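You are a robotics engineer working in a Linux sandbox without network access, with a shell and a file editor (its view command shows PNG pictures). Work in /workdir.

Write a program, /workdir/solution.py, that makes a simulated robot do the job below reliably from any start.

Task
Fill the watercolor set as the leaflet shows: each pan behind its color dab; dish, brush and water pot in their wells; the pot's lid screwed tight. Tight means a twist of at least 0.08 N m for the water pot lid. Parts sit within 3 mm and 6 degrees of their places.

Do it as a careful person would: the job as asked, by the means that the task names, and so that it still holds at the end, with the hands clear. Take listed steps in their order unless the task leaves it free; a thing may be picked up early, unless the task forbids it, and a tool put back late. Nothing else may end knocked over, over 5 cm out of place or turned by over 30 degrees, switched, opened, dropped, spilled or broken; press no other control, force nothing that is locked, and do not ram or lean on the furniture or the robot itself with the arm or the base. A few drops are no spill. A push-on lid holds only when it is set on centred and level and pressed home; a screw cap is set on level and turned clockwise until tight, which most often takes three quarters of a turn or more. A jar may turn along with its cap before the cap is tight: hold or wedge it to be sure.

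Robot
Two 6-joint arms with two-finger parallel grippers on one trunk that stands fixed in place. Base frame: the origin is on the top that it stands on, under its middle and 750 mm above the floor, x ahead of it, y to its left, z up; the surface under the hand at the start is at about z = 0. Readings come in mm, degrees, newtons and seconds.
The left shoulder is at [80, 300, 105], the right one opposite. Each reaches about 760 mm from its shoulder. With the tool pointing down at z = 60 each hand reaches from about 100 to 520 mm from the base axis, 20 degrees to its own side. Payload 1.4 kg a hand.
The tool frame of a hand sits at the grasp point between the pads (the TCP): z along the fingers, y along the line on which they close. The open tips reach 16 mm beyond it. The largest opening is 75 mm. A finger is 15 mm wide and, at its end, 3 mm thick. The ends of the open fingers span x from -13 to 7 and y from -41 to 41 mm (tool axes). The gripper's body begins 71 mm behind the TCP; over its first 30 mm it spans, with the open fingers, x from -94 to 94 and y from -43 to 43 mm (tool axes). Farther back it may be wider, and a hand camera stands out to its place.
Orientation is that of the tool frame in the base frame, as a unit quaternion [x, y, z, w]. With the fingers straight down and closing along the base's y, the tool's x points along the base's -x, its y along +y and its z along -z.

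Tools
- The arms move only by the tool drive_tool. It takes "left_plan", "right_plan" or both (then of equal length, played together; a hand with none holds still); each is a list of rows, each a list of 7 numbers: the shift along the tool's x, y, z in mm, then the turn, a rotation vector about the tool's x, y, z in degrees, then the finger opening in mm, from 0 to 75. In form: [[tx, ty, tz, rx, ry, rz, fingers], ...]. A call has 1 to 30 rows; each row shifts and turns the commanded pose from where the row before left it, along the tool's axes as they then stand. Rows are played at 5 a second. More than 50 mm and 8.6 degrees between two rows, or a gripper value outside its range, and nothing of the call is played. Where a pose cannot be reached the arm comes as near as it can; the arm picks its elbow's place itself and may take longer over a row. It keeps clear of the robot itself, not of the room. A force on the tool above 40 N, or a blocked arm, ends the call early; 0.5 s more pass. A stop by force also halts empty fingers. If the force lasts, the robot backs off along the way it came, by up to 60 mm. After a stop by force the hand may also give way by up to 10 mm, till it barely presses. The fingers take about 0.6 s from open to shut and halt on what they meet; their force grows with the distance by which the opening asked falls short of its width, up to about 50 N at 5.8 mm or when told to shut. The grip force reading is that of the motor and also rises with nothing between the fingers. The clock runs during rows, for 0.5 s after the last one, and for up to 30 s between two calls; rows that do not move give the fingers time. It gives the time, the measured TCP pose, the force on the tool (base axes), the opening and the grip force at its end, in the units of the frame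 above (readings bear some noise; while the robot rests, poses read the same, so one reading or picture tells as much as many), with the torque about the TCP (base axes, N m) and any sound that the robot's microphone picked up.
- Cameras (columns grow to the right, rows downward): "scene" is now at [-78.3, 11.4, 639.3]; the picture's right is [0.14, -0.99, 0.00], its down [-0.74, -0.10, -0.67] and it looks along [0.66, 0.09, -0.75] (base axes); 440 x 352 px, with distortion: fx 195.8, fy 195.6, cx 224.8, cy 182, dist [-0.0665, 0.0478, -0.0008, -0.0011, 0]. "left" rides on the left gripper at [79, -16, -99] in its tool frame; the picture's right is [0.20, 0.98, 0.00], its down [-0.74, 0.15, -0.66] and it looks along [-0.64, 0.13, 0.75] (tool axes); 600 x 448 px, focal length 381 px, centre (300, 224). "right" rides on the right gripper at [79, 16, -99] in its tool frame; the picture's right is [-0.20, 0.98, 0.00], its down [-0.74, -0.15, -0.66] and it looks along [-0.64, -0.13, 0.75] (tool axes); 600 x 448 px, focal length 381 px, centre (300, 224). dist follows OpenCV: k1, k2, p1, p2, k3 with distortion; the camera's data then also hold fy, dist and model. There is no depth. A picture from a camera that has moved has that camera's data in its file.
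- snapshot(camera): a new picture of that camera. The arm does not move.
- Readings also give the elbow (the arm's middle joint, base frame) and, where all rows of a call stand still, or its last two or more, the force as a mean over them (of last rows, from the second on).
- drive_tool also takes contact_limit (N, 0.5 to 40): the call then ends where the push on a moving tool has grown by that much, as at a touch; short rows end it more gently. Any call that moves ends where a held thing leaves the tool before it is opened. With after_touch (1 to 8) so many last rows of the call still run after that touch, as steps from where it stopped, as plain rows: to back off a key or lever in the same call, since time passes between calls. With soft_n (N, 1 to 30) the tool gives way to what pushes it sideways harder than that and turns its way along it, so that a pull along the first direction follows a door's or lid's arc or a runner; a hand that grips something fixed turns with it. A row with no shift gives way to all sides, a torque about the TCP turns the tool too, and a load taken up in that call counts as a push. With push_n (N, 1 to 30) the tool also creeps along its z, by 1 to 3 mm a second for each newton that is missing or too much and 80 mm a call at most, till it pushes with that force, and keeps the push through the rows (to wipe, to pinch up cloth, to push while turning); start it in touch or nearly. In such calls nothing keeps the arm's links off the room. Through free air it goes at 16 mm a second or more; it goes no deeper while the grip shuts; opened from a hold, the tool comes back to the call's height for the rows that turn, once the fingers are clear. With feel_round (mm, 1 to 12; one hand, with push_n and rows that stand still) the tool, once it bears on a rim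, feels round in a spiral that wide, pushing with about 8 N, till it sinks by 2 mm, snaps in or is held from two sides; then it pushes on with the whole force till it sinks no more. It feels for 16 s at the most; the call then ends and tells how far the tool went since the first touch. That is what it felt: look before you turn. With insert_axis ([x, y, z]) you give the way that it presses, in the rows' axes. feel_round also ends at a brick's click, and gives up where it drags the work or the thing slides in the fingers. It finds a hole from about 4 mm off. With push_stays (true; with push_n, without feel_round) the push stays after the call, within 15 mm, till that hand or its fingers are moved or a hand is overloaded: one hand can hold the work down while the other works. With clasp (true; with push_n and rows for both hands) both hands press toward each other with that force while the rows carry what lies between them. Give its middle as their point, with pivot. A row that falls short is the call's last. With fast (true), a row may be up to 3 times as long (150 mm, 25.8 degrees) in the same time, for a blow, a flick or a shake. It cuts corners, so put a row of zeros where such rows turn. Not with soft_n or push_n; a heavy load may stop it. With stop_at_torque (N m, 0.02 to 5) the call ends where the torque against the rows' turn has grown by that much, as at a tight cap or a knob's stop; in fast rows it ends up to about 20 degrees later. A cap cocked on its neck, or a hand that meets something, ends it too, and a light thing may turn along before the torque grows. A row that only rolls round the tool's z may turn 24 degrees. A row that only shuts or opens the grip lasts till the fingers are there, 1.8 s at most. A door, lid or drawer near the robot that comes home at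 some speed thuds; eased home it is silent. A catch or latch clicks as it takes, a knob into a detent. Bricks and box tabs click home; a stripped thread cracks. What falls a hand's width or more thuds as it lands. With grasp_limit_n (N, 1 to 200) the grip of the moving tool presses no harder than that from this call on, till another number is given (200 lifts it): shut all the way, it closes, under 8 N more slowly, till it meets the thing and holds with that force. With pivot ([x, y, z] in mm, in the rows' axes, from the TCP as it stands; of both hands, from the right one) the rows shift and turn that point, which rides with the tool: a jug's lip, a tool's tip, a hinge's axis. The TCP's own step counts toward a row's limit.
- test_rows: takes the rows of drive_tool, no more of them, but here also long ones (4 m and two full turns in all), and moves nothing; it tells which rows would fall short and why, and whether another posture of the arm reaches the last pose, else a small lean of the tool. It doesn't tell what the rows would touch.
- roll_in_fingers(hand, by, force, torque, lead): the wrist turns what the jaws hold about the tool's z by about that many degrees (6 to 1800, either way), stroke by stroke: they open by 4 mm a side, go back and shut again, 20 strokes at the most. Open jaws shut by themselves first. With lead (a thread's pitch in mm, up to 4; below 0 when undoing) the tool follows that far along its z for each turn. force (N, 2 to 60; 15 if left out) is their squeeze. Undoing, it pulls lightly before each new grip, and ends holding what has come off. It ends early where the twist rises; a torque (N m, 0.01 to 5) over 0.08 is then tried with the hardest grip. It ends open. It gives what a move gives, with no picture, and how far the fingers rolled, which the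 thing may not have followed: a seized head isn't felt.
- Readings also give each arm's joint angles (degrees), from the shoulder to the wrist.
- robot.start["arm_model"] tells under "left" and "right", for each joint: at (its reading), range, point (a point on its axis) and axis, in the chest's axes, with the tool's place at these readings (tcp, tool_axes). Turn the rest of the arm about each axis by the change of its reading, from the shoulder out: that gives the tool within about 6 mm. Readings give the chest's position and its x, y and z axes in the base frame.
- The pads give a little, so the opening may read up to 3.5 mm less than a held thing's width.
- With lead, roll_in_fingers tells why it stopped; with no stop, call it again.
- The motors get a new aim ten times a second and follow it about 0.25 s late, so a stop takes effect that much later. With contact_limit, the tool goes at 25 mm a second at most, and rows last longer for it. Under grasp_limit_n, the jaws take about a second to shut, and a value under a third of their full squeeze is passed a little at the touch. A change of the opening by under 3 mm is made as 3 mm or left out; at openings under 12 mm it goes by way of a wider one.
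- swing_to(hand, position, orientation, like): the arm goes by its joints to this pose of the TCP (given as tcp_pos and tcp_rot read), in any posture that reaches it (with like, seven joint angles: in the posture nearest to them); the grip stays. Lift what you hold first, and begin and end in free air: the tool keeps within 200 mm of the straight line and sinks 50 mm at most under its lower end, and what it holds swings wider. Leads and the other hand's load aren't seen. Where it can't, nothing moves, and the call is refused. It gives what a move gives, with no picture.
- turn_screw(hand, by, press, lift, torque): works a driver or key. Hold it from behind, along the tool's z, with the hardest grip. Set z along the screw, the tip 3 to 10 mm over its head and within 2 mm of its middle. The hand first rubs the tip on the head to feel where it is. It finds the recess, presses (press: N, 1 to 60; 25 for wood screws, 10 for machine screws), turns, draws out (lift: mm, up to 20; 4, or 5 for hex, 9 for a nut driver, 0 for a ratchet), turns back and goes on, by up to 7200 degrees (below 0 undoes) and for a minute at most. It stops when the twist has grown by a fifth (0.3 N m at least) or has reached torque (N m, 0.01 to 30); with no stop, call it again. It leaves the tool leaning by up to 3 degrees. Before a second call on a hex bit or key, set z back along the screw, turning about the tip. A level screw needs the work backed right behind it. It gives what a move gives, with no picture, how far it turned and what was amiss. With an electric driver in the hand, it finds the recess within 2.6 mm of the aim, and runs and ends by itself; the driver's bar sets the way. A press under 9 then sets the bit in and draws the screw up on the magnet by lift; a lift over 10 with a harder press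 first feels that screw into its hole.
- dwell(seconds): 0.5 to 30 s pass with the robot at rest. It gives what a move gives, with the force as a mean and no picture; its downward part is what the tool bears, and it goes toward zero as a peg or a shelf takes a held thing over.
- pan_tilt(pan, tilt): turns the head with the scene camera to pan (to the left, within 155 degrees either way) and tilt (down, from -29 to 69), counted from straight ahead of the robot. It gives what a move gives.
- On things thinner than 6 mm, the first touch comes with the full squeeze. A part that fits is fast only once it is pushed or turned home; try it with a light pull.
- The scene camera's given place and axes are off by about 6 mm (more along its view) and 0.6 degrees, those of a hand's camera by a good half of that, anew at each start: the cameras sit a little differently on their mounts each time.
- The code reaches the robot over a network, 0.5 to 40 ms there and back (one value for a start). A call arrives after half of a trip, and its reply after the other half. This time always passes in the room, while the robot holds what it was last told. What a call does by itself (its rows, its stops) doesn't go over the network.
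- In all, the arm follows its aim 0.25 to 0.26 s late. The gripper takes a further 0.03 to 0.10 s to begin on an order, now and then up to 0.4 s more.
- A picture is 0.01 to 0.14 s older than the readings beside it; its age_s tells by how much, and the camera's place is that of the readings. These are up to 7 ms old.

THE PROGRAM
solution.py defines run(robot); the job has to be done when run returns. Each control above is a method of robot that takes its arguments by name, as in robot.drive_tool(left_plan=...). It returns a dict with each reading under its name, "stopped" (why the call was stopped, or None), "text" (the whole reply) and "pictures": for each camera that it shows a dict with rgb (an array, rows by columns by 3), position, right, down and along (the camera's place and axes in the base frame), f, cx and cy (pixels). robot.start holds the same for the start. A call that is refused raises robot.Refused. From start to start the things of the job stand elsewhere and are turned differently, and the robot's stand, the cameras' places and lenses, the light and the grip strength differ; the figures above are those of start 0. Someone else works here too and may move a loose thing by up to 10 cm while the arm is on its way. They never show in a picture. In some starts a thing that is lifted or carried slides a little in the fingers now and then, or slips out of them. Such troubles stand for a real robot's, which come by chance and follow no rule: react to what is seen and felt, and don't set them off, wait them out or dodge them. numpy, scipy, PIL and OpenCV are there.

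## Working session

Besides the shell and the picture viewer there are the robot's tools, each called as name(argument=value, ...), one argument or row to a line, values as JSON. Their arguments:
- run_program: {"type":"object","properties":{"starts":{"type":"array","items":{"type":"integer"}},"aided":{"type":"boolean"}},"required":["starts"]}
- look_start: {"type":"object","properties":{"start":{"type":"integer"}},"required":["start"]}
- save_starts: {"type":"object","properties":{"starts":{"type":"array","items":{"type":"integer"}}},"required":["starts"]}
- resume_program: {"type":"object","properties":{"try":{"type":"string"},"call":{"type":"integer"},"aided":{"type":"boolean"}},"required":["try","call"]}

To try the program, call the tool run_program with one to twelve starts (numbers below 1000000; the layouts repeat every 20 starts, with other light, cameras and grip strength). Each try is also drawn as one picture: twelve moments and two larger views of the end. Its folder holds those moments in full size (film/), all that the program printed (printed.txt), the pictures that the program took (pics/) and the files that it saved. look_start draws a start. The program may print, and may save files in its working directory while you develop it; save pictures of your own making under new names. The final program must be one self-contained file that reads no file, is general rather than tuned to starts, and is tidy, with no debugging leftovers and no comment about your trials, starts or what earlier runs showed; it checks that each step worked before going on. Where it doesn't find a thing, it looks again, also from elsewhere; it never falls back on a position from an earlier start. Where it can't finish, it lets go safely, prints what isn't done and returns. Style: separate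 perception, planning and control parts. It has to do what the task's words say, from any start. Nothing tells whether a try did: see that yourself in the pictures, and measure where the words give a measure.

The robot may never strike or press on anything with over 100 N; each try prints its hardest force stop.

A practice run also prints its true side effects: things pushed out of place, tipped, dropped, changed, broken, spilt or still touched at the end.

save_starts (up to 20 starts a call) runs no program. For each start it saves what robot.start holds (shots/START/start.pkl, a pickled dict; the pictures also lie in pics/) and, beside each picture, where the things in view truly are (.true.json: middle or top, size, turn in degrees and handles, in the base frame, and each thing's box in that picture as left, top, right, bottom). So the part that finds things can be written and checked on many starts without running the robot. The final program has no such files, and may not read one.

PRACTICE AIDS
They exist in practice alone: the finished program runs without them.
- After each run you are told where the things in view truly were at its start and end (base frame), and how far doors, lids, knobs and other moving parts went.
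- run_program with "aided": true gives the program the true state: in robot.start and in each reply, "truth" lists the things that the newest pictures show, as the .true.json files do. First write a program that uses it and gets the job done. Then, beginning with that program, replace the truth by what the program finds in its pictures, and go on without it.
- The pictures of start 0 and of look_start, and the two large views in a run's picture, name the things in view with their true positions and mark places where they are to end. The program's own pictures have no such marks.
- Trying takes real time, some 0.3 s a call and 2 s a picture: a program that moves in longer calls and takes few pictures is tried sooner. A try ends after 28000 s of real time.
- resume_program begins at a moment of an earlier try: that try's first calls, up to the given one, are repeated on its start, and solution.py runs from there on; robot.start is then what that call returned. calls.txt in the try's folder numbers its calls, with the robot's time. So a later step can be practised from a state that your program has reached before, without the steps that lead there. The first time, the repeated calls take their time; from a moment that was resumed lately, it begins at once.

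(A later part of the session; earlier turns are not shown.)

```bash
cd /workdir; cat src/p5*.py; cat src/p7*.py
```

```text
# ======================================================================================
# Perception: what lies where
# ======================================================================================

class Tone:
    """A color that is averaged over pictures; close and steep views count most."""

    def __init__(self):
        self.total, self.weight = np.zeros(3), 0.0

    def add(self, ground, frame, half):
        tone = ground.paint(frame, half)
        if tone is not None:
            view = (ground.picture.eye - frame[:3, 3]) / 200
            weight = (view @ frame[:3, 2] / (view @ view)) ** 4
            self.total, self.weight = self.total + weight * tone, self.weight + weight

    def differs_from(self, other):
        if not (self.weight and other.weight):
            return 1.0
        first, second = (np.exp(0.7 * tone.total / tone.weight) for tone in (self, other))
        change = first / first.mean() - second / second.mean()
        return float(np.hypot(np.linalg.norm(change), 0.7 * np.log(first.mean() / second.mean())))


@dataclass(eq=False)
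class Part:
    shape: Shape
    pose: np.ndarray
    range: float = np.inf  # from how far a picture has confirmed the pose
    proven: bool = False   # whether more than one picture has shown the part
    paint: Tone = field(default_factory=Tone)

    @property
    def confirmed(self):
        return self.range < np.inf

    @property
    def middle(self):
        return place_points(self.pose, self.shape.middle)

    @property
    def corners(self):
        return place_points(self.pose, self.shape.corners)


@dataclass(eq=False)
class Seat:
    """Where a part belongs, and how deep it sinks in there."""
    name: str
    shape: Shape
    goal: np.ndarray
    depth: float
    travel: float = 0.0  # how much of the depth it has to be screwed down
    base: "Seat" = None  # the seat that has to be filled first
    dab: Tone = field(default_factory=Tone)

    @property
    def landing(self):
        return shifted(self.goal, UP * self.travel)

    def holds(self, frame):
        distance, angle = self.shape.apart(frame, self.goal)
        return distance < 2.3 and angle < 4.0

    def bears(self, frame):
        """Whether a part with this pose rests on the seat, be it screwed down or not."""
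        offset = place_points(frame, self.shape.middle) - place_points(self.landing, self.shape.middle)
        return np.hypot(*offset[:2]) < 3 and -self.travel - 3 < offset[2] < 2.5 and self.shape.apart(frame, self.goal)[1] < 6


def make_seats():
    """The seats in the leaflet's order."""
    def well(name, shape, middle, depth, yaw=0):
        return Seat(name, shape, flat_pose(*middle, HOLDER_TOP - depth, yaw), depth)

    seats = [well(f"pan {k % 6 + 1} of the {('back', 'front')[k // 6]} row", PAN, middle, PAN_WELL_DEPTH)
             for k, middle in enumerate(PAN_WELLS)]
    seats += [well("dish", DISH, DISH_WELL, DISH_WELL_DEPTH), well("brush", BRUSH, BRUSH_WELL, BRUSH_WELL_DEPTH, -90),
              well("water pot", POT, POT_WELL, POT_WELL_DEPTH)]
    pot = seats[-1]
    return seats + [Seat("lid", LID, shifted(pot.goal, UP * (POT.height - LID_DEPTH)), LID_DEPTH, LID_TRAVEL, pot)]


class Scene:
    """The parts that lie about or sit in their seats, as last seen."""
    SURE_RANGE = 270  # a part that is in full view this near is either recognized or gone

    def __init__(self):
        self.seats = make_seats()
        self.parts = []
        self.carried = []
        self.lost = []  # places where a part was last known to be

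    def all_of(self, shape):
        return [part for part in self.parts + self.carried if part.shape is shape]

    def is_missing(self, shape):
        return len(self.all_of(shape)) < sum(seat.shape is shape for seat in self.seats)

    def forget(self, part):
        self.parts.remove(part)
        if part.proven:
            self.lost.append(part.middle)

    def take(self, part):
        self.parts.remove(part)
        self.carried.append(part)

    def put(self, part, expected):
        self.carried.remove(part)
        self.parts.append(part)
        part.pose, part.range = expected, np.inf

    def part_for(self, seat):
        """The part that belongs in this seat, or None if it hasn't been found."""
        parts = self.all_of(seat.shape)
        if seat.shape is not PAN or not parts:
            return min(parts, key=lambda part: np.linalg.norm(part.middle), default=None)
        seats = [other for other in self.seats if other.shape is PAN]
        costs = np.array([[other.dab.differs_from(part.paint) ** 2 for part in parts] for other in seats])
        return {seats[i]: parts[j] for i, j in zip(*linear_sum_assignment(costs))}.get(seat)

    def seat_for(self, part):
        return max(self.seats, key=lambda seat: (self.part_for(seat) is part, seat.shape is part.shape))

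    def is_filled(self, seat):
        part = self.part_for(seat)
        return part is not None and part.confirmed and seat.holds(part.pose)

    def in_the_way(self, seat, part):
        """Another part that lies on the seat, or None."""
        middle, reach = seat.goal[:3, 3], np.abs(seat.goal[:2, :2] @ seat.shape.half) + 1
        for other in self.parts:
            points = np.vstack([other.corners + share * (other.middle - other.corners) for share in (0.15, 0.5, 1)])
            over = (np.abs(points - middle)[:, :2] < reach).all(axis=1) & (points[:, 2] > middle[2])
            if other is not part and over.any() and not self.seat_for(other).holds(other.pose):
                return other
        return None

    def solids(self, margin):
        return [HOLDER_SOLID] + [Solid(part.corners, margin) for part in self.parts]

    def observe(self, ground):
        """Brings the known parts up to date with a picture, and takes in those that are new in it."""
        eye, confirmed = ground.picture.eye, list(self.carried)
        for part in sorted(self.parts, key=lambda part: np.linalg.norm(part.middle - eye)):
            if self._check(ground, part):
                confirmed.append(part)
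            if part in self.parts:
                ground.hide(part.corners)
        for shape in (POT, DISH, LID, PAN, BRUSH):
            for found in ground.search(shape):
                part = Part(shape, found)
                self._read_paint(ground, part)
                unseen = [other for other in self.all_of(shape) if other not in confirmed]
                if unseen and not self.is_missing(shape):  # the one most like it may have been moved here
                    min(unseen, key=lambda other: other.paint.differs_from(part.paint)).range = np.inf
                self.parts.append(part)
                confirmed.append(part)
        for seat in self.seats:
            if seat.shape is PAN:
                seat.dab.add(ground, shifted(seat.goal, (DAB_OFFSET, 0, seat.depth)), np.multiply(DAB_HALF, 0.6))

    def _check(self, ground, part):
        """Measures a known part anew if the picture shows it well; forgets it if it is gone."""
        picture, shape = ground.picture, part.shape
        distance = np.linalg.norm(part.middle - picture.eye)
        points = shape.edges_at(part.pose, picture.eye).points
        points = points[points[:, 2] > ground_height(*part.middle[:2]) - 1]
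        share = picture.shows(points).mean() if len(points) and distance < Ground.RANGE else 0
        if share < 0.6:
            return False
        distance *= 2 if unit(picture.eye - part.middle)[2] < Ground.GRAZING else 1
        found = self._seated(ground, shape, part.pose)
        if found is None:
            fit = fit_resting(picture, shape, part.pose)
            if fit.support > 0.45:
                fit = shape.right_way_up(picture, fit)
            if not ground.bears_out(shape, fit, part.pose):
                plain_view = share > 0.75 and distance < min(self.SURE_RANGE, part.range + 80)
                if plain_view and not (fit.support > 0.55 and ground.has_tint(shape, fit.pose)):
                    self.forget(part)
                return False
            found = fit.pose
        if distance < part.range + 30:
            part.pose, part.range = found, distance
        self._read_paint(ground, part)
        part.proven = True
        return True

    def _seated(self, ground, shape, frame):
        """The part's pose if the picture shows it in the seat near this pose, else None."""
        for seat in self.seats:
            if seat.shape is shape and shape.apart(frame, seat.goal)[0] < 12:
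                goal = shape.nearest_turn(seat.goal, frame)
                fit = fit_part(ground.picture, shape, goal, shape.play, (10, 6, 3, 2)[shape is not BRUSH:])
                if fit.support > 0.7 and fit.count > 20 and ground.has_tint(shape, goal):
                    if seat.holds(fit.pose) and not shape.is_flipped(ground.picture, fit.pose):
                        return goal
                    if shape is BRUSH:
                        return fit.pose
        return None

    @staticmethod
    def _read_paint(ground, part):
        if part.shape is PAN:
            part.paint.add(ground, part.pose @ pose(UP * PAN.height), (11, 6.5))


# ======================================================================================
# Control: one arm
# ======================================================================================

class Setback(Exception):
    """A step did not work; the job looks at the scene again and goes on from there."""


class Arm:
    """Drives one arm by true tool poses in the set frame, and takes calibrated pictures with its camera."""

    def __init__(self, robot, hand, base):
        self.robot, self.hand = robot, hand
        self.chain = Chain(robot.start["arm_model"][hand], np.array(robot.start["chest position"]))
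        self.calibration = Calibration(self.chain, base)
        self._read(robot.start)
        self.aim, self.opening = self.reading, self.gap
        self.load, self.held = None, None  # the part in the fingers, and its pose in the tool frame
        self.lens = robot.start["pictures"][hand]
        axes = Rotation.from_matrix(np.array([self.lens[name] for name in ("right", "down", "along")]).T).as_matrix()
        self.mount = inverse(self.reading) @ pose(self.lens["position"], axes)
        self.board_color = np.array([90.0, 100.0, 95.0])
        self.foot = place_points(base, self.chain.foot * (1, 1, 0))
        side = np.sign(self.chain.foot[1])
        outward = side * np.degrees(np.arcsin(np.clip((300 - side * self.foot[1]) / 220, 0.1, 0.9)))
        self.parking = flat_pose(*self.foot, outward) @ pose((220, 0, 130), pointing_down(0, 5))
        inward = np.degrees(np.arctan2(-self.foot[1], -self.foot[0])) / 2
        self._midway = flat_pose(*self.foot, inward) @ pose((330, 0, 55), pointing_down(inward / -2, 5))
        self.fixes = 0  # how many pictures have calibrated the arm
        self.barred = []  # tool poses that have not worked
        self._rough = inverse(base), np.eye(4)
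        self._fell_short = False

    def _read(self, reply):
        hand = self.hand
        self.reading = pose(reply[f"{hand}_tcp_pos"], Rotation.from_quat(reply[f"{hand}_tcp_rot"]).as_matrix())
        self.gap = reply[f"{hand}_finger_gap"]
        self.force, self.torque = np.array(reply[f"{hand}_wrist_force"]), np.array(reply[f"{hand}_ft_torque"])

    @property
    def tool(self):
        return self.calibration.true_pose(self.reading)

    @property
    def yaw(self):
        return np.degrees(np.arctan2(-self.tool[1, 0], -self.tool[0, 0]))

    def room(self, tools):
        """By about how many degrees each of a stack of tool poses keeps within the arm's reach."""
        room = self.chain.solve(self._rough[0] @ tools @ self._rough[1])[1]
        for barred in self.barred:
            distances = np.linalg.norm(tools[..., :3, 3] - barred[:3, 3], axis=-1)
            chords = np.linalg.norm(tools[..., :3, :3] - barred[:3, :3], axis=(-2, -1))
            room = np.minimum(room, distances / 2 + 25 * chords - 8)
        return room

    def within_reach(self, tools):
        """These tool poses, each shifted and tilted a little where that brings it within reach."""
        tools, steps = np.array(tools), np.diag([4, 4, 0, 1.5, 1.5, 0])
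        for _ in range(15):
            for index in np.flatnonzero(self.room(tools) < 1):
                options = np.array([nudged(tools[index], step) for step in (*steps, *-steps)])
                tools[index] = options[self.room(options).argmax()]
        return tools

    def joints_for(self, tools):
        return self.chain.solve(self._rough[0] @ tools @ self._rough[1])[0]

    def tool_for(self, joints):
        return inverse(self._rough[0]) @ self.chain.forward(joints)[0] @ inverse(self._rough[1])

    def drive(self, aims, opening=None, step=30.0, swing=8.0, **options):
        """Commands the arm through these readings and lets it come to rest; tells whether it got through."""
        self.opening = float(np.clip(self.opening if opening is None else opening, 0, FULL_OPENING))
        rows, before = [], self.reading
        for aim in aims:
            twist = twist_between(self.aim, aim)
            count = int(np.ceil(max(np.linalg.norm(twist[:3]) / step, np.linalg.norm(twist[3:]) / swing, 0.01)))
            for _ in range(count):
                axes = self.aim[:3, :3]
                rows.append([*map(float, np.r_[twist[:3] @ axes, twist[3:] @ axes] / count), self.opening])
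                self.aim = nudged(self.aim, twist / count)
        rows.append([0.0] * 6 + [self.opening])
        for some in np.array_split(rows, int(np.ceil(len(rows) / 30))):
            reply = self.robot.drive_tool(**{f"{self.hand}_plan": some.tolist()}, **options)
            self._read(reply)
            self._fell_short = "out of reach" in reply["text"]
            if reply["stopped"] or self._fell_short:
                self.aim = self.reading
                break
        self.calibration.moved(apart(before, self.reading)[0] + 3 * apart(before, self.reading)[1])
        return not reply["stopped"]

    def follow(self, tools, opening=None, **options):
        """Moves the tool through these true poses; tells whether nothing stopped it."""
        free = self.drive([self.calibration.reading_for(tool) for tool in tools], opening, **options)
        if self.load and not self.has_load():
            raise Setback(f"the {self.load.shape.name} has slipped out of the fingers")
        if self._fell_short and np.any(np.greater(apart(self.tool, tools[-1]), 4)):
            self.barred.append(tools[-1])
            raise Setback(f"the {self.hand} arm cannot reach there")
        return free

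    def trust_reading(self, share):
        """Takes this share of the present lag for lasting, so that later commands make up for it."""
        self.aim = nudged(self.aim, share * twist_between(self.aim, self.reading))

    def settle(self, tool, distance=1.2, angle=0.8, **options):
        """Corrects the soft arm's lag until the tool is this near to the pose."""
        for _ in range(3):
            if np.all(np.less(apart(self.tool, tool), (distance, angle))):
                break
            if apart(self.aim, self.calibration.reading_for(tool))[0] < 0.1:
                self.trust_reading(0.7)
            if not self.follow([tool], **options):
                break

    def ease_load(self, frames):
        """Brings the load exactly to the first of these poses, then slowly through the others."""
        first, *others = np.array(frames) @ inverse(self.held)
        self.settle(first)
        self.follow(others, step=2.5, swing=3.0)

    def grip(self, force):
        self.drive([], 0, grasp_limit_n=force)

    def snapshot(self):
        return self.robot.snapshot(camera=self.hand)["pictures"][self.hand]

    def calibrate_mount(self):
        """Finds the camera's place on the hand from the fingers' outlines at several openings."""
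        shots = [(self.lens, self.robot.start[f"{self.hand}_finger_gap"])]
        for opening in (70, 50, Lookouts.GAP):
            self.drive([], opening)
            shots.append((self.snapshot(), self.gap))
        self.mount = find_mount(shots, self.mount)

    def picture(self, solids):
        """A picture with its true camera pose, and whether that agrees with the landmarks not hidden by the solids."""
        tool = self.tool
        picture = Picture(self.snapshot(), tool @ self.mount)

        def block_with_hand(load_too):
            pieces = [(piece, 1.2) for piece in finger_pieces(self.load_width() if self.load else self.gap)]
            if self.load and load_too:
                pieces.append((place_points(self.held, self.load.shape.corners), 3.0))
            picture.blockers = [Solid(place_points(tool, corners), margin) for corners, margin in pieces]

        block_with_hand(True)
        fit = locate(picture, self.calibration.doubt(self.reading), solids)
        located = fit.support > 0.68 and fit.count >= 25 if self.fixes > 2 else fit.support > 0.78 and fit.count >= 120
        if located:
            self.fixes += 1
            self.calibration.learn(self.reading, inverse(fit.pose) @ tool, fit.information)
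            self._rough = self.calibration.rough_reading(self._midway)
            tool = inverse(fit.pose) @ tool
            picture.camera = tool @ self.mount
        block_with_hand(False)
        return picture, located or (self.fixes > 2 and (fit.count < 40 or fit.support > 0.55))

    def measure_load(self, picture):
        """Finds how the load lies in the fingers; it can slide along their faces and turn between them."""
        shape, tool = self.load.shape, picture.camera @ inverse(self.mount)
        axes = np.kron(np.eye(2), tool[:3, :3])
        fast, slid = (fit_part(picture, shape, tool @ self.held, axes @ deviations @ axes.T, reaches)
                      for deviations, reaches in ((spread([0.25] * 3, [0.5] * 3), (4, 2)),
                                                  (spread([3, 0.8, 3], [1.5, 8, 2]), (16, 12, 8, 4, 2))))
        fit = fast if fast.support > slid.support - 0.04 else slid
        if fit.support > 0.6:
            self.held = inverse(tool) @ fit.pose
        return fit

    def has_load(self):
        return self.load is not None and self.gap > max(self.load_width() - 6, 3)

    @property
    def load_pose(self):
        return self.tool @ self.held

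    def load_width(self):
        return np.ptp(place_points(self.held, self.load.shape.corners)[:, 1])
```

```bash
cd /workdir; cat src/p6*.py
```

```text
# ======================================================================================
# Planning
# ======================================================================================

class Block(NamedTuple):
    """An obstacle: a box about a frame's origin whose upright edges may be rounded."""
    frame: np.ndarray
    half: tuple
    rounding: float = 0.0

    @staticmethod
    def upright(middle, half, top):
        return Block(pose((*middle, 0)), (*half, top))

    @staticmethod
    def around(part):
        shape = part.shape
        return Block(part.pose @ pose(shape.middle), (*shape.half, shape.height / 2), shape.rounding)

    def distances(self, points):
        beyond = np.abs((points - self.frame[:3, 3]) @ self.frame[:3, :3]) - self.half
        x, y, z = beyond[..., 0] + self.rounding, beyond[..., 1] + self.rounding, beyond[..., 2]
        level = np.hypot(x.clip(0), y.clip(0)) + np.minimum(np.maximum(x, y), 0) - self.rounding
        return np.hypot(level.clip(0), z.clip(0)) + np.minimum(np.maximum(level, z), 0)


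FLOOR = [Block(pose((0, 0, -100)), (2000, 2000, 100)), Block.upright(BOARD_MIDDLE, BOARD_HALF, BOARD_TOP),
         Block.upright((0, 0), HOLDER_HALF, HOLDER_TOP), Block.upright((0, 0), HOLDER_HALF + 8, BOARD_TOP + 9)]
RESTS = [Block.upright((REST_MIDDLE[0], side * (REST_HALF[1] - 4)), (REST_HALF[0], 4), REST_TOP) for side in (1, -1)]
LEAFLET = Block(pose((LEAFLET_FOOT, 0, 0), turn((0, LEAFLET_LEAN, 0))) @ pose((100, 0, 0)), (100, 2000, 300))
TIP = np.array([-0.5, 0.0, 14.5])  # where the fingertips press on a part, in the tool frame


def hand_points(gap):
    """Points on the outside of a hand with this opening, in the tool frame."""
    depths, *columns = np.array(FINGER_SECTIONS[::-1]).T
    points = []
    for z in (16, 11, 5, -3, -12, -30, -50):
        far, inner, outer = (np.interp(z, depths, column) for column in columns)
        xs = np.linspace(far, FINGER_NEAR_X, int((FINGER_NEAR_X - far) / (6 if z > 0 else 14)) + 2)
        points += itertools.product(xs, np.outer((1, -1), gap / 2 + np.array([inner, outer])).ravel(), [z])
    points += itertools.product(np.linspace(-94, 94, 7), (-43, -15, 15, 43), [-71])
    points += itertools.product((-125, 100), (-45, 0, 45), (-130, -200))
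    return np.array(points, float)


def load_points(shape, held):
    """Points on the outside of a part that has this pose in the tool frame."""
    shares = np.linspace(0, 1, 7 if shape is BRUSH else 2, endpoint=False)
    return place_points(held, np.vstack([shape.middle + (shape.corners - shape.middle) * (1 - share, 1, 1)
                                         for share in shares]))


def clearance(tools, points, blocks):
    """For each of a stack of tool poses, how far these points of the tool frame keep from the blocks."""
    result = np.full(len(tools), 60.0)
    span = np.linalg.norm(points, axis=1).max()
    for block in blocks:
        near = np.flatnonzero(block.distances(tools[:, :3, 3]) < (span if block is LEAFLET else 150))
        for some in np.array_split(near, 1 + len(near) // 2000):
            placed = points @ tools[some, :3, :3].transpose(0, 2, 1) + tools[some, None, :3, 3]
            result[some] = np.minimum(result[some], block.distances(placed).min(axis=1))
    return result


class Grips(NamedTuple):
    """Ways to hold a shape, by closing axis and by pitch about that axis."""
    tools: np.ndarray  # the tool's poses in the part's frame
    widths: list

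    @staticmethod
    def of(shape):
        axes = [(np.eye(3), 2 * shape.half[1])]
        if shape is BRUSH:
            axes.append((turn((0, 0, 180)), 2 * shape.half[1]))
        if shape is PAN:
            axes += [(turn((0, 0, 90)), 2 * shape.half[0]), (turn((90, 0, 0)), shape.height)]
        rotations = [[axis @ pointing_down(0, pitch) for pitch in range(0, 360, 10)] for axis, _ in axes]
        shallow = UP * shape.grip_height - shape.middle
        tools = [[pose(shape.middle - rotation[2, 2] * shallow, rotation) @ pose(-TIP) for rotation in row]
                 for row in rotations]
        return Grips(np.array(tools), [width for _, width in axes])


class Move(NamedTuple):
    """One pick and place: the part's poses before and after, and the tool's pose in its frame."""
    arm: "Arm"
    start: np.ndarray
    grip: np.ndarray
    width: float
    target: np.ndarray
    rest: np.ndarray  # where the part comes to rest at a stopover; None if the target is its seat


class Planner:
    HOVER, PICK_SLACK, RELEASE_SLACK = 38.0, 13.0, 5.0
    STOPOVER_COST = 3.0
    LID_OPENING = 2 * LID.half[1] + 14

    def __init__(self, scene, arms):
        self.scene, self.arms = scene, arms

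    def obstacles(self, arm, ignore=()):
        """What the hand has to keep clear of, besides the floor."""
        blocks = [Block.around(part) for part in self.scene.parts if part not in ignore] + RESTS + [LEAFLET]
        for other in self.arms:
            blocks.append(Block.upright(other.foot[:2], (40, 105), 22))
            if other is not arm:
                blocks.append(Block(other.parking @ pose((0, 0, -120)), (130, 70, 150)))
        return blocks

    def _costs(self, arm, tools, gap, others, blocks, steepest=50):
        """How awkward each tool pose is for this arm; others are shifts (set and tool axes) to be reached too."""
        shape, tools = tools.shape[:-2], tools.reshape(-1, 4, 4)
        tilts = np.degrees(np.arccos(np.clip(-tools[:, 2, 2], -1, 1)))
        open_ = np.flatnonzero(tilts <= steepest + 1)
        room = np.min([arm.room(shifted(tools[open_], outer) @ inner) for outer, inner in others], axis=0)
        open_, room = open_[room > 2], room[room > 2]
        points = hand_points(gap)
        beside, below = clearance(tools[open_], points, blocks), clearance(tools[open_], points, FLOOR)
        cost = (tilts[open_] / 28) ** 2 + 2 * (1 - room / 14).clip(0) ** 2 + 3 * (1 - beside / 7).clip(0) ** 2
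        costs = np.full(len(tools), np.inf)
        costs[open_] = np.where((beside > 0.4) & (below > -3.5), cost + 0.4 * (2.5 - below).clip(0), np.inf)
        return costs.reshape(shape)

    def _grip_costs(self, part, frames, seat=None):
        """Costs by frame, arm, closing axis and pitch of holding the part there, and its best turn for each."""
        grips, turns = Grips.of(part.shape), np.array(part.shape.turns)
        others = [(0, np.eye(4)), (UP * (seat.depth - seat.travel + 18 if seat else 25), np.eye(4)), (0, pose(-UP * self.HOVER))]
        slack, steepest = (self.RELEASE_SLACK, 0 if seat.shape is LID else 30) if seat else (self.PICK_SLACK, 50)
        costs = np.array([[self._costs(arm, (frames[:, None] @ turns)[:, :, None] @ tools, width + slack, others,
                                       self.obstacles(arm, [part]), steepest)
                           for tools, width in zip(*grips)] for arm in self.arms]).transpose(2, 0, 1, 4, 3)
        return costs.min(axis=-1), costs.argmin(axis=-1)

    def _stopovers(self, part):
        """Poses in which the part may be set down on free parts of the board."""
        shape, rotations = part.shape, turned_around([np.eye(3)], 15, 360 // part.shape.symmetry)
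        if part.pose[2, 2] < 0.7:
            lying = [turn((0, 90, 0))] + ([turn((90, 0, 0))] if shape is PAN else [])
            rotations += turned_around(lying, 15)
        spots = np.array(list(itertools.product((-65, -15, 35, 85), (-300, -240, -190, 190, 240, 300), [20])), float)
        blocks = [Block.around(other) for other in self.scene.parts if other is not part] + FLOOR[2:]
        free = np.min([block.distances(spots) for block in blocks], axis=0) > np.hypot(*shape.half) + 14
        return np.array([shape.at(np.r_[spot[:2], shape.rest_height(rotation, spot)], rotation)
                         for spot in spots[free] for rotation in rotations]).reshape(-1, 4, 4)

    def move(self, part, seat, busy):
        """The first move of the cheapest way to bring a part to its seat, or None. busy is the arm in use."""
        grips, turns = Grips.of(part.shape), part.shape.turns
        (pick,), (pick_turns,) = self._grip_costs(part, part.pose[None])
        (place,), (place_turns,) = self._grip_costs(part, seat.landing[None], seat)
        pick = pick + np.array([0.0 if arm is busy else 0.3 for arm in self.arms])[:, None, None]
        onward = place
        stops = self._stopovers(part) if (pick + place).min() > self.STOPOVER_COST + 1 else []
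        if len(stops):
            take, stop_turns = self._grip_costs(part, stops)
            slips = (0,) if part.pose[2, 2] > 0.7 else (0, 1, -1, 2, -2)  # set down askew, it rocks onto its face
            risk = np.where(stops[:, 2, 2] > 0.7, 0.4, 1.2)[:, None, None, None]
            leave = np.array([np.roll(take, -slip, axis=-1) + risk * slip ** 2 for slip in slips])
            for _ in range(3):
                values = (take + onward).min(axis=(1, 2, 3)) + self.STOPOVER_COST
                by_stop = leave + values[:, None, None, None]
                onward = np.minimum(place, by_stop.min(axis=(0, 1)))
        choice = side, axis, pitch = np.unravel_index((pick + onward).argmin(), pick.shape)
        if not np.isfinite(pick[choice] + onward[choice]):
            return None
        grip, target, rest = grips.tools[axis, pitch], seat.landing @ turns[place_turns[choice]], None
        if onward[choice] < place[choice]:
            slip, stop = np.unravel_index(by_stop[(..., *choice)].argmin(), by_stop.shape[:2])
            pitch = (pitch + slips[slip]) % grips.tools.shape[1]
            rest = stops[stop] @ turns[stop_turns[stop, side, axis, pitch]]
            target = rest @ grips.tools[axis, pitch] @ inverse(grip)
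        return Move(self.arms[side], part.pose @ turns[pick_turns[choice]], grip, grips.widths[axis], target, rest)

    def widest_opening(self, arm, tool, part, width, most):
        """The widest opening, up to most beyond the part's width, at which the fingers keep off the neighbours."""
        for slack in np.arange(most, self.RELEASE_SLACK, -2):
            gap = min(width + slack, FULL_OPENING)
            if clearance(tool[None], hand_points(gap), self.obstacles(arm, [part]))[0] > slack / 4:
                return gap
        return width + self.RELEASE_SLACK

    def route(self, arm, goal, gap):
        """Tool poses from where the hand is to goal, as low as the things in the way allow."""
        start = arm.tool
        first, last = arm.joints_for(start), arm.joints_for(goal)
        shares = np.linspace(0, 1, 2 + int(max(apart(start, goal)[0] / 20, np.abs(last - first).max() / 7)))[:, None]
        tools = np.array([arm.tool_for(joints) for joints in first + shares * (last - first)])
        tools[0], tools[-1] = start, goal
        line = start[:3, 3] + shares * (goal[:3, 3] - start[:3, 3]) - arm.foot
        radii = np.linalg.norm(line[:, :2], axis=1, keepdims=True)
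        line[:, :2] *= np.maximum(min(radii[0, 0], radii[-1, 0], 230) / radii, 1)
        tools[:, :3, 3] = line + arm.foot

        points = hand_points(max(gap, arm.gap))
        if arm.load:
            points = np.vstack([points, load_points(arm.load.shape, arm.held)])
        blocks = [Block.around(part) for part in self.scene.parts] + FLOOR + RESTS
        blocks += [Block.upright(part.middle[:2], (125, 125), part.corners[:, 2].max())  # it may have been moved
                   for part in self.scene.parts if ground_height(*part.middle[:2]) < HOLDER_TOP]
        lifts = np.arange(0, 100, 4.0)
        free = np.array([clearance(shifted(tools, UP * lift), points, blocks) for lift in lifts]) > 7
        heights = tools[:, 2, 3] + lifts[free.argmax(axis=0)]
        heights = np.max([np.r_[heights[1:], 0], heights, np.r_[0, heights[:-1]]], axis=0)
        tools[:, 2, 3] = np.minimum(np.maximum.accumulate(heights), np.maximum.accumulate(heights[::-1])[::-1])
        return arm.within_reach([*tools, goal])

    def spot_for_load(self, arm):
        """A pose on the board in which the hand can set down its load as it holds it, or None."""
        frames = (self._stopovers(arm.load)[:, None] @ np.array(arm.load.shape.turns)).reshape(-1, 4, 4)
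        tools, others = frames @ inverse(arm.held), [(0, np.eye(4)), (UP * 25, np.eye(4)), (0, pose(-UP * self.HOVER))]
        costs = self._costs(arm, tools, arm.load_width() + self.PICK_SLACK, others, self.obstacles(arm), 60)
        costs += np.abs(arm.joints_for(tools) - arm.joints_for(arm.tool)).max(axis=-1) / 100
        return frames[costs.argmin()] if np.isfinite(costs).any() else None

    def ways_in(self, arm, seat, target):
        """The corners (or edges) with which the load can dip into its seat, the easiest first."""
        ways = [(0, 1), (0, -1), (1, 0), (-1, 0)] if seat.shape.round else list(itertools.product((1, -1), repeat=2))
        ease = {}
        for signs in ways:
            tools = np.array(self.entry(seat, target, signs)) @ inverse(arm.held)
            room = arm.room(tools).min()
            beside = clearance(tools, hand_points(arm.load_width()), self.obstacles(arm) + FLOOR).min()
            if room > -1 and beside > -5:
                ease[signs] = min(room, 10) / 10 + min(beside, 2) / 4
        return sorted(ease, key=ease.get, reverse=True)

    @staticmethod
    def brush_entry(target):
        """Poses of the brush on its way into its slot: the handle's end dips in and slides against the slot's
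        end. The fingers are wider than the slot, so the brush falls the last bit."""
        end = BRUSH.half[0] * X_AXIS
        return [target @ pose((-push, 0, height) - end, turn((0, -lean, 0))) @ pose(end)
                for push, height, lean in ((-2.5, 10, 3.7), (-2.5, 1, 3.7), (4, 1, 3.7), (2.5, 0.3, 1.2))]

    @staticmethod
    def entry(seat, target, signs):
        """Poses of a part on its way into a close-fitting seat: one corner (or edge) dips in first, slides
        against the wall, and guides the rest in."""
        shape, slack, dip = seat.shape, 2.8, 3.3
        low = np.r_[np.multiply(signs, shape.half), 0]
        runs = np.multiply(shape.half, 1 if shape.round else 2) - (0 if shape.round else slack)
        slopes = np.degrees(np.arctan(3.6 / runs)) * signs
        lean = np.array([-slopes[1], slopes[0], 0])

        def station(push, height, share):
            return target @ pose(low + np.r_[np.multiply(push, signs), height], turn(share * lean)) @ pose(-low)

        return [station(-slack, seat.depth + 5, 1), station(-slack, seat.depth - dip, 1), station(4.5, seat.depth - dip, 1),
                station(3.5, seat.depth - dip - 1.5, 0.4), station(1.5, -0.5, 0), station(0, -1.5, 0)]

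    def stroke(self, arm, seat):
        """The widest run of yaws, in clockwise order, through which the hand can turn the seated lid."""
        fitting = []
        for yaw in range(180, -180, -6):
            tools = np.array([self.lid_grip(seat, yaw, height) for height in (0, seat.travel + 4)])
            fitting.append((yaw, arm.room(tools).min() > 3 and abs(arm.joints_for(tools[0])[5]) < 80
                            and clearance(tools, hand_points(FULL_OPENING), [LEAFLET]).min() > 10))
        runs = [[yaw for yaw, _ in run] for fits, run in itertools.groupby(fitting, lambda pair: pair[1]) if fits]
        return max(runs, key=len, default=[])

    @staticmethod
    def lid_grip(seat, yaw, height):
        return pose(seat.goal[:3, 3] + UP * (LID.grip_height + height), pointing_down(yaw)) @ pose(-TIP)


class Lookouts:
    """The poses from which an arm can look at the work area, and the cells that each of them shows."""
    GAP = 30.0
    CELLS = np.array(list(itertools.product(np.arange(-185, 150, 20), np.arange(-520, 521, 20), [Ground.LEVEL])))
    ON_HOLDER = (np.abs(CELLS[:, :2]) < HOLDER_HALF).all(axis=1)
    LIKELIHOOD = np.where((np.abs(CELLS[:, :2] - BOARD_MIDDLE) < BOARD_HALF).all(axis=1), 1.0, 0.4)

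    def __init__(self, arm, planner):
        tools = []
        for x, y, z in itertools.product(range(-140, 141, 35), range(-480, 481, 40), (100, 125)):
            heading = np.degrees(np.arctan2(y - arm.foot[1], x - arm.foot[0]))
            tools += [pose((x, y, z), pointing_down(heading + yaw, pitch))
                      for yaw in (-50, 0, 50) for pitch in ((-20, -8, 5) if z == 100 else (0, 15))]
        tools = np.array(tools)
        tools = tools[arm.room(tools) > 8]
        self.tools = tools[clearance(tools, hand_points(self.GAP), planner.obstacles(arm)) > 30]
        self.arm, self.joints = arm, arm.joints_for(self.tools)

        lens = Picture(arm.lens, arm.mount)
        clear = np.zeros(lens.size[::-1], np.uint8)
        clear[1:lens.BODY_ROW, 1:-1] = 1
        for piece in finger_pieces(self.GAP):
            cv2.fillConvexPoly(clear, cv2.convexHull(lens.project(piece).clip(-999, 1999).astype(np.int32)), 0)
        margins = cv2.distanceTransform(clear, cv2.DIST_L2, 3)
        local = (self.CELLS - self.tools[:, None, :3, 3]) @ self.tools[:, :3, :3]
        ranges = np.linalg.norm(local - lens.eye, axis=-1)
        self.shows = (sample(margins, lens.project(local).clip(-5, 999))[..., 0] * ranges / lens.focal > 24) & (ranges < 285)
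        self.nearness = 200 / ranges

    @classmethod
    def near(cls, place, radius):
        """Weights that fall off with a cell's distance from this place."""
        return np.exp(-(np.linalg.norm(cls.CELLS[:, :2] - place[:2], axis=1) / radius) ** 2)

    def around_holder(self, count):
        """High lookouts that show much of the holder, each in a posture unlike those before."""
        shown = (self.shows @ self.ON_HOLDER.astype(float)) * (self.tools[:, 2, 3] > 110)
        chosen, good = [shown.argmax()], np.flatnonzero(shown > 0.6 * shown.max())
        while len(chosen) < count:
            unlike = np.linalg.norm(self.joints[good, None] - self.joints[chosen], axis=2).min(axis=1)
            chosen.append(good[(unlike * shown[good]).argmax()])
        return chosen

    def worths(self, weights, tried):
        """How much weight each lookout shows, less for a far view, a long way and one like those tried."""
        ways = np.abs(self.joints - self.arm.joints_for(self.arm.tool)).max(axis=1)
        fresh = np.linalg.norm(self.tools[:, None, :3, 3] - self.tools[tried, :3, 3], axis=2).min(axis=1, initial=99) > 60
        return (self.shows * self.nearness) @ weights * fresh / (1 + ways / 200)
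```

```bash
cd /workdir; cat src/p8*.py
```

```text
# ======================================================================================
# Control: the job
# ======================================================================================

class Job:
    ROUNDS, ATTEMPTS, SEARCH_LOOKS = 3, 8, 200
    LIFT = 16.0  # a load waits this high over its well
    TIGHT = 0.22  # N m

    def __init__(self, robot, base):
        self.scene = Scene()
        self.arms = [Arm(robot, hand, base) for hand in ("left", "right")]
        self.planner = Planner(self.scene, self.arms)
        self.lookouts = {}
        self.busy = None  # the arm that is not parked
        self.unseen, self.looks_left = Lookouts.LIKELIHOOD.copy(), self.SEARCH_LOOKS
        self.lid_tight = False

    # ---- moving and looking

    def park(self):
        if self.busy:
            self.travel(self.busy, self.busy.parking, Lookouts.GAP)

    def travel(self, arm, tool, opening=None):
        if arm is not self.busy:
            self.park()
            self.busy = arm
        route = self.planner.route(arm, tool, opening or arm.gap)
        if not arm.follow(route, opening):
            arm.barred.append(tool)
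            raise Setback(f"the {arm.hand} arm was stopped on its way")
        arm.settle(route[-1], 6.0, 3.0)

    def look(self, arm):
        picture, usable = arm.picture(self.scene.solids(1.5))
        if not usable:
            return
        ground = Ground(picture, arm.board_color)
        arm.board_color = ground.board_color
        if arm.load:
            arm.measure_load(picture)
            ground.hide(place_points(picture.camera @ inverse(arm.mount) @ arm.held, arm.load.shape.corners))
        self.scene.observe(ground)

    def visit(self, arm, index):
        lookouts = self.lookouts[arm]
        self.unseen[lookouts.shows[index]] *= 0.05
        try:
            self.travel(arm, lookouts.tools[index], Lookouts.GAP)
        except Setback as setback:
            print(f"looking around: {setback}")
        self.look(self.busy)

    def prepare(self):
        """Draws both hands back, then calibrates each arm on views of the holder from several sides."""
        for arm in self.arms:
            arm.follow(arm.within_reach([shifted(arm.tool, -100 * X_AXIS)]))
            arm.calibrate_mount()
            arm.follow(self.planner.route(arm, arm.parking, arm.gap))
        for arm in self.arms:
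            self.lookouts[arm] = Lookouts(arm, self.planner)
            for index in self.lookouts[arm].around_holder(10):
                self.visit(arm, index)
                if arm.fixes >= 5:
                    break
            self.lookouts[arm] = Lookouts(arm, self.planner)

    def take_stock(self, looks):
        """Confirms the parts that are in doubt, and takes up to so many looks for those that are missing."""
        scene = self.scene
        for step in range(looks + 16):
            if scene.lost:
                self.unseen = Lookouts.LIKELIHOOD + 30 * sum(Lookouts.near(place, 70) for place in scene.lost)
                scene.lost.clear()
            doubtful = [part for part in scene.parts if not part.confirmed]
            if doubtful:
                self.inspect(min(doubtful, key=lambda part: np.linalg.norm(part.middle - self.busy.tool[:3, 3])))
            elif step < looks and self.looks_left and any(scene.is_missing(seat.shape) for seat in scene.seats):
                self.looks_left -= 1
                self.visit(*self.best_lookout(self.unseen))
            else:
                return

    def best_lookout(self, weights, tried=()):
        """The arm and the lookout that show most of these weights, unlike those tried."""
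        worths = [self.lookouts[arm].worths(weights, [index for other, index in tried if other is arm])
                  * (1 if arm is self.busy else 0.6) for arm in self.arms]
        side = np.argmax([worth.max() for worth in worths])
        return self.arms[side], worths[side].argmax()

    def inspect(self, part):
        """Makes sure of a part's pose with a close look, or else forgets the part."""
        tried = []
        for _ in range(3):
            weights = Lookouts.near(part.middle, 45 if part.shape is BRUSH else 20)
            for other in self.scene.parts:
                weights += 0.15 * Lookouts.near(other.middle, 20) * (not other.confirmed)
            tried.append(self.best_lookout(weights, tried))
            self.visit(*tried[-1])
            if part.confirmed or part not in self.scene.parts:
                return
        self.scene.forget(part)

    # ---- handling

    def pick(self, part, seat, move):
        arm, shape = move.arm, part.shape
        opening = self.planner.widest_opening(arm, move.start @ move.grip, part, move.width, 25)
        self.travel(arm, move.start @ move.grip @ pose(-UP * Planner.HOVER), opening)
        part.range = np.inf
        self.look(arm)
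        if (part not in self.scene.parts or not part.confirmed or self.scene.seat_for(part) is not seat
                or np.any(np.greater(shape.apart(part.pose, move.start), 8))):
            raise Setback(f"the {shape.name} is not as it was seen before")
        start = shape.nearest_turn(part.pose, move.start)
        tool = start @ move.grip
        part.range = np.inf
        arm.settle(tool @ pose(-UP * (shape.height - shape.grip_height + 10)), 2.0, 1.5)
        arm.settle(tool, contact_limit=12)
        arrived = apart(arm.tool, tool)[0] < max(4.0, 0.4 * shape.height)
        if arrived:
            arm.grip(shape.grip_force)
        if not (arrived and -4.5 < arm.gap - move.width < 2.5):
            arm.drive([], opening)
            arm.follow([tool @ pose(-UP * Planner.HOVER)])
            arm.barred.append(tool)
            raise Setback(f"the fingers missed the {shape.name}")
        twist = twist_between(inverse(move.grip), inverse(arm.tool) @ start)
        arm.load, arm.held = part, nudged(inverse(move.grip), twist * (1, 0, 1, 0, 1, 0))
        self.scene.take(part)
        if not arm.follow([shifted(tool, UP * 25)]):
            raise Setback(f"the {shape.name} could not be lifted")

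    def carry(self, arm, frame):
        """Brings the load to this pose and sees there how it lies in the fingers."""
        self.travel(arm, frame @ inverse(arm.held))
        self.look(arm)

    def insert(self, arm, seat, target):
        """Feels the load into its seat, and tries another corner if it hangs on the rim."""
        tried = []
        while ways := [signs for signs in self.planner.ways_in(arm, seat, target) if signs not in tried]:
            tried.append(ways[0])
            arm.ease_load(self.planner.entry(seat, target, ways[0]))
            self.look(arm)
            distance, angle = seat.shape.apart(arm.load_pose, target)
            if distance < 2.0 and angle < 3.5:
                return
            arm.follow([shifted(arm.tool, UP * (seat.depth + 5))])
            self.carry(arm, shifted(target, UP * (seat.depth + self.LIFT)))
        raise Setback(f"the {seat.shape.name} does not go in")

    def cap(self, arm, target):
        """Sets the lid level on the neck, which leaves it 1 mm of play, and rubs it round if it hangs on the rim."""
        def miss():
            return twist_between(target, arm.load_pose)

        down = shifted(target, UP * -1.5)
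        circle = [shifted(target, turn((0, 0, angle)) @ (4, 0, 0)) for angle in range(0, 420, 45)]
        for _ in range(4):
            for _ in range(3):
                arm.settle(shifted(target, UP * 5.5) @ inverse(arm.held), 0.6)
                self.look(arm)
                if np.hypot(*miss()[:2]) < 0.8 and np.hypot(*miss()[3:5]) < 1.5:
                    break
            for way in ([down], circle + [down]):
                arm.follow(way @ inverse(arm.held), step=2.0)
                self.look(arm)
                if miss()[2] < 1.2 and np.hypot(*miss()[3:5]) < 4:
                    return

    def lay(self, arm, target):
        """Brings the load over a free spot and lowers it there."""
        self.carry(arm, shifted(target, UP * self.LIFT))
        tool = target @ inverse(arm.held)
        for height in (5, 0):
            arm.settle(shifted(tool, UP * height), contact_limit=12)

    def let_go(self, arm, expected):
        """Opens the fingers, takes the hand off the load and looks at what it has left."""
        part = arm.load
        arm.drive([], self.planner.widest_opening(arm, arm.tool, part, arm.load_width(), 13))
        arm.load = None
        self.scene.put(part, expected)
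        self.draw_back(arm)

    def draw_back(self, arm):
        lifted = shifted(arm.tool, UP * 12)
        arm.follow(arm.within_reach([lifted, lifted @ pose(UP * (12 - Planner.HOVER))]))
        arm.drive([], arm.opening + 15)
        self.look(arm)

    def transfer(self, part, seat, move):
        arm, target = move.arm, move.target
        self.pick(part, seat, move)
        if move.rest is not None:
            self.lay(arm, target)
        else:
            self.carry(arm, shifted(target, UP * (seat.depth - seat.travel + self.LIFT)))
            if seat.shape is BRUSH:
                arm.ease_load(self.planner.brush_entry(target))
            elif seat.shape is LID:
                self.cap(arm, target)
            else:
                self.insert(arm, seat, target)
        self.let_go(arm, target if move.rest is None else move.rest)

    def set_aside(self, arm):
        """Puts the load on a free spot of the board, or else down to where it is."""
        spot = self.planner.spot_for_load(arm)
        if spot is None:
            spot = arm.load_pose
            spot[2, 3] -= max(min(z - ground_height(x, y) for x, y, z in place_points(spot, arm.load.shape.corners)), 0)
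        arm.follow(arm.within_reach([shifted(arm.tool, UP * 15)]))
        self.lay(arm, spot)
        self.let_go(arm, arm.load_pose)

    def screw(self, lid, seat):
        """Turns the lid clockwise, stroke by stroke, until it resists twice in a row; the well holds the pot."""
        arm, yaws = max(((arm, self.planner.stroke(arm, seat)) for arm in self.arms),
                        key=lambda option: len(option[1]) + 4 * (option[0] is self.busy))
        if len(yaws) < 5:
            raise Setback("no hand can turn the lid")
        self.travel(arm, Planner.lid_grip(seat, yaws[0], seat.travel + 20), Planner.LID_OPENING)
        self.look(arm)
        if lid not in self.scene.parts or not seat.bears(lid.pose):
            raise Setback("the lid is not on the pot")
        lid.pose, lid.range = shifted(seat.goal, UP * np.clip(lid.pose[2, 3] - seat.goal[2, 3], 0, seat.travel)), np.inf
        span = yaws[0] - yaws[-1]
        if self.lid_tight:  # tight, yet not down: it is cocked and has to be undone first
            for _ in range(1 + 500 // span):
                self.turn_lid(arm, lid, seat, yaws[::-1], 4 * self.TIGHT)
        self.lid_tight = resisted = False
        for _ in range(1200 // span):
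            before = resisted
            turned, resisted = self.turn_lid(arm, lid, seat, yaws, self.TIGHT)
            if before and resisted and turned < 30:
                self.lid_tight = True
                break
        self.draw_back(arm)

    @staticmethod
    def turn_lid(arm, lid, seat, yaws, torque):
        """One stroke through these yaws; tells how far it went clockwise, and whether this torque ended it."""
        height = lid.pose[2, 3] - seat.goal[2, 3]
        way_back = np.linspace(np.clip(arm.yaw, min(yaws), max(yaws)), yaws[0], 12)
        arm.follow([Planner.lid_grip(seat, yaw, height) for yaw in way_back], Planner.LID_OPENING)
        arm.settle(Planner.lid_grip(seat, yaws[0], height), 1.5, 1.5)
        arm.grip(LID.grip_force)
        held = abs(arm.gap - 2 * LID.half[1]) < 4
        heights = np.clip(height - (yaws[0] - np.array(yaws)) * LID_LEAD / 360, 0, seat.travel) - 1.5
        try:
            free = held and arm.follow([Planner.lid_grip(seat, *step) for step in zip(yaws, heights)], stop_at_torque=torque)
        finally:
            arm.drive([], Planner.LID_OPENING)
        if not held:
            raise Setback("the fingers missed the lid")
        turned = yaws[0] - arm.yaw
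        lid.pose = shifted(seat.goal, UP * np.clip(height - turned * LID_LEAD / 360, 0, seat.travel))
        return turned, not free

    def recover(self):
        """Frees the hand after a setback: sets its load aside, or notes where it was lost."""
        arm = self.busy
        for _ in range(3):
            try:
                if arm.has_load():
                    self.set_aside(arm)
                return self.drop_load(arm)
            except Setback as setback:
                print(f"freeing the hand: {setback}")
        self.drop_load(arm)

    def drop_load(self, arm):
        """Opens the fingers where they are; a load that was in them has to be found again."""
        if arm.load:
            arm.drive([], arm.load_width() + Planner.PICK_SLACK)
            self.scene.put(arm.load, arm.load_pose)
            self.scene.forget(arm.load)
            arm.load = None

    # ---- the order of work

    def is_done(self, seat):
        return self.scene.is_filled(seat) and (seat.shape is not LID or self.lid_tight)

    def undone(self):
        return [seat for seat in self.scene.seats if not self.is_done(seat)]

    def advance(self, seat, part):
        """Takes the next step toward having this part in its seat."""
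        if seat.shape is LID and seat.bears(part.pose):
            return self.screw(part, seat)
        self.lid_tight &= seat.shape is not LID
        intruder = self.scene.in_the_way(seat, part)
        if intruder:
            part, seat = intruder, self.scene.seat_for(intruder)
        move = self.planner.move(part, seat, self.busy)
        if move is None:
            part.range = np.inf
            for arm in self.arms:
                arm.barred.clear()
        elif intruder:
            self.pick(part, seat, move)
            self.set_aside(move.arm)
        else:
            self.transfer(part, seat, move)

    def fill(self, seat):
        for arm in self.arms:
            arm.barred.clear()
        for _ in range(self.ATTEMPTS):
            try:
                self.take_stock(30 if self.scene.lost or self.scene.is_missing(seat.shape) else 0)
                part = self.scene.part_for(seat)
                if part is None or self.is_done(seat) or (seat.base and not self.is_done(seat.base)):
                    return
                self.advance(seat, part)
            except Setback as setback:
                print(f"{seat.name}: {setback}")
                self.recover()

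    def review(self):
        """Looks at every part once more; the pot cannot have moved under a lid that is in place."""
        for part in self.scene.parts:
            if part.shape is not POT:
                part.range = np.inf
        self.take_stock(0)

    def work(self):
        self.prepare()
        for _ in range(self.ROUNDS):
            for seat in self.undone():
                self.fill(seat)
            self.review()
            if not self.undone():
                break
        self.park()


def survey(robot):
    """The set frame in the base frame, or None if the head doesn't see the holder whichever way it looks."""
    holder = find_holder(robot.start["pictures"]["scene"])
    for pan, tilt in ((0, 55), (25, 55), (-25, 55), (0, 40), (50, 55), (-50, 55)):
        if holder is None:
            robot.pan_tilt(pan=pan, tilt=tilt)
            holder = find_holder(robot.snapshot(camera="scene")["pictures"]["scene"])
    return holder


def run(robot):
    holder = survey(robot)
    if holder is None:
        print("Not done: the holder was not found.")
        return
    job = Job(robot, inverse(holder))
    try:
        job.work()
    except (Setback, robot.Refused) as trouble:
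        print(f"Stopped: {trouble}")
        job.recover()
    names = [seat.name for seat in job.undone()]
    print(f"Not done: {', '.join(names)}." if names else "The set is filled and the lid is tight.")
```

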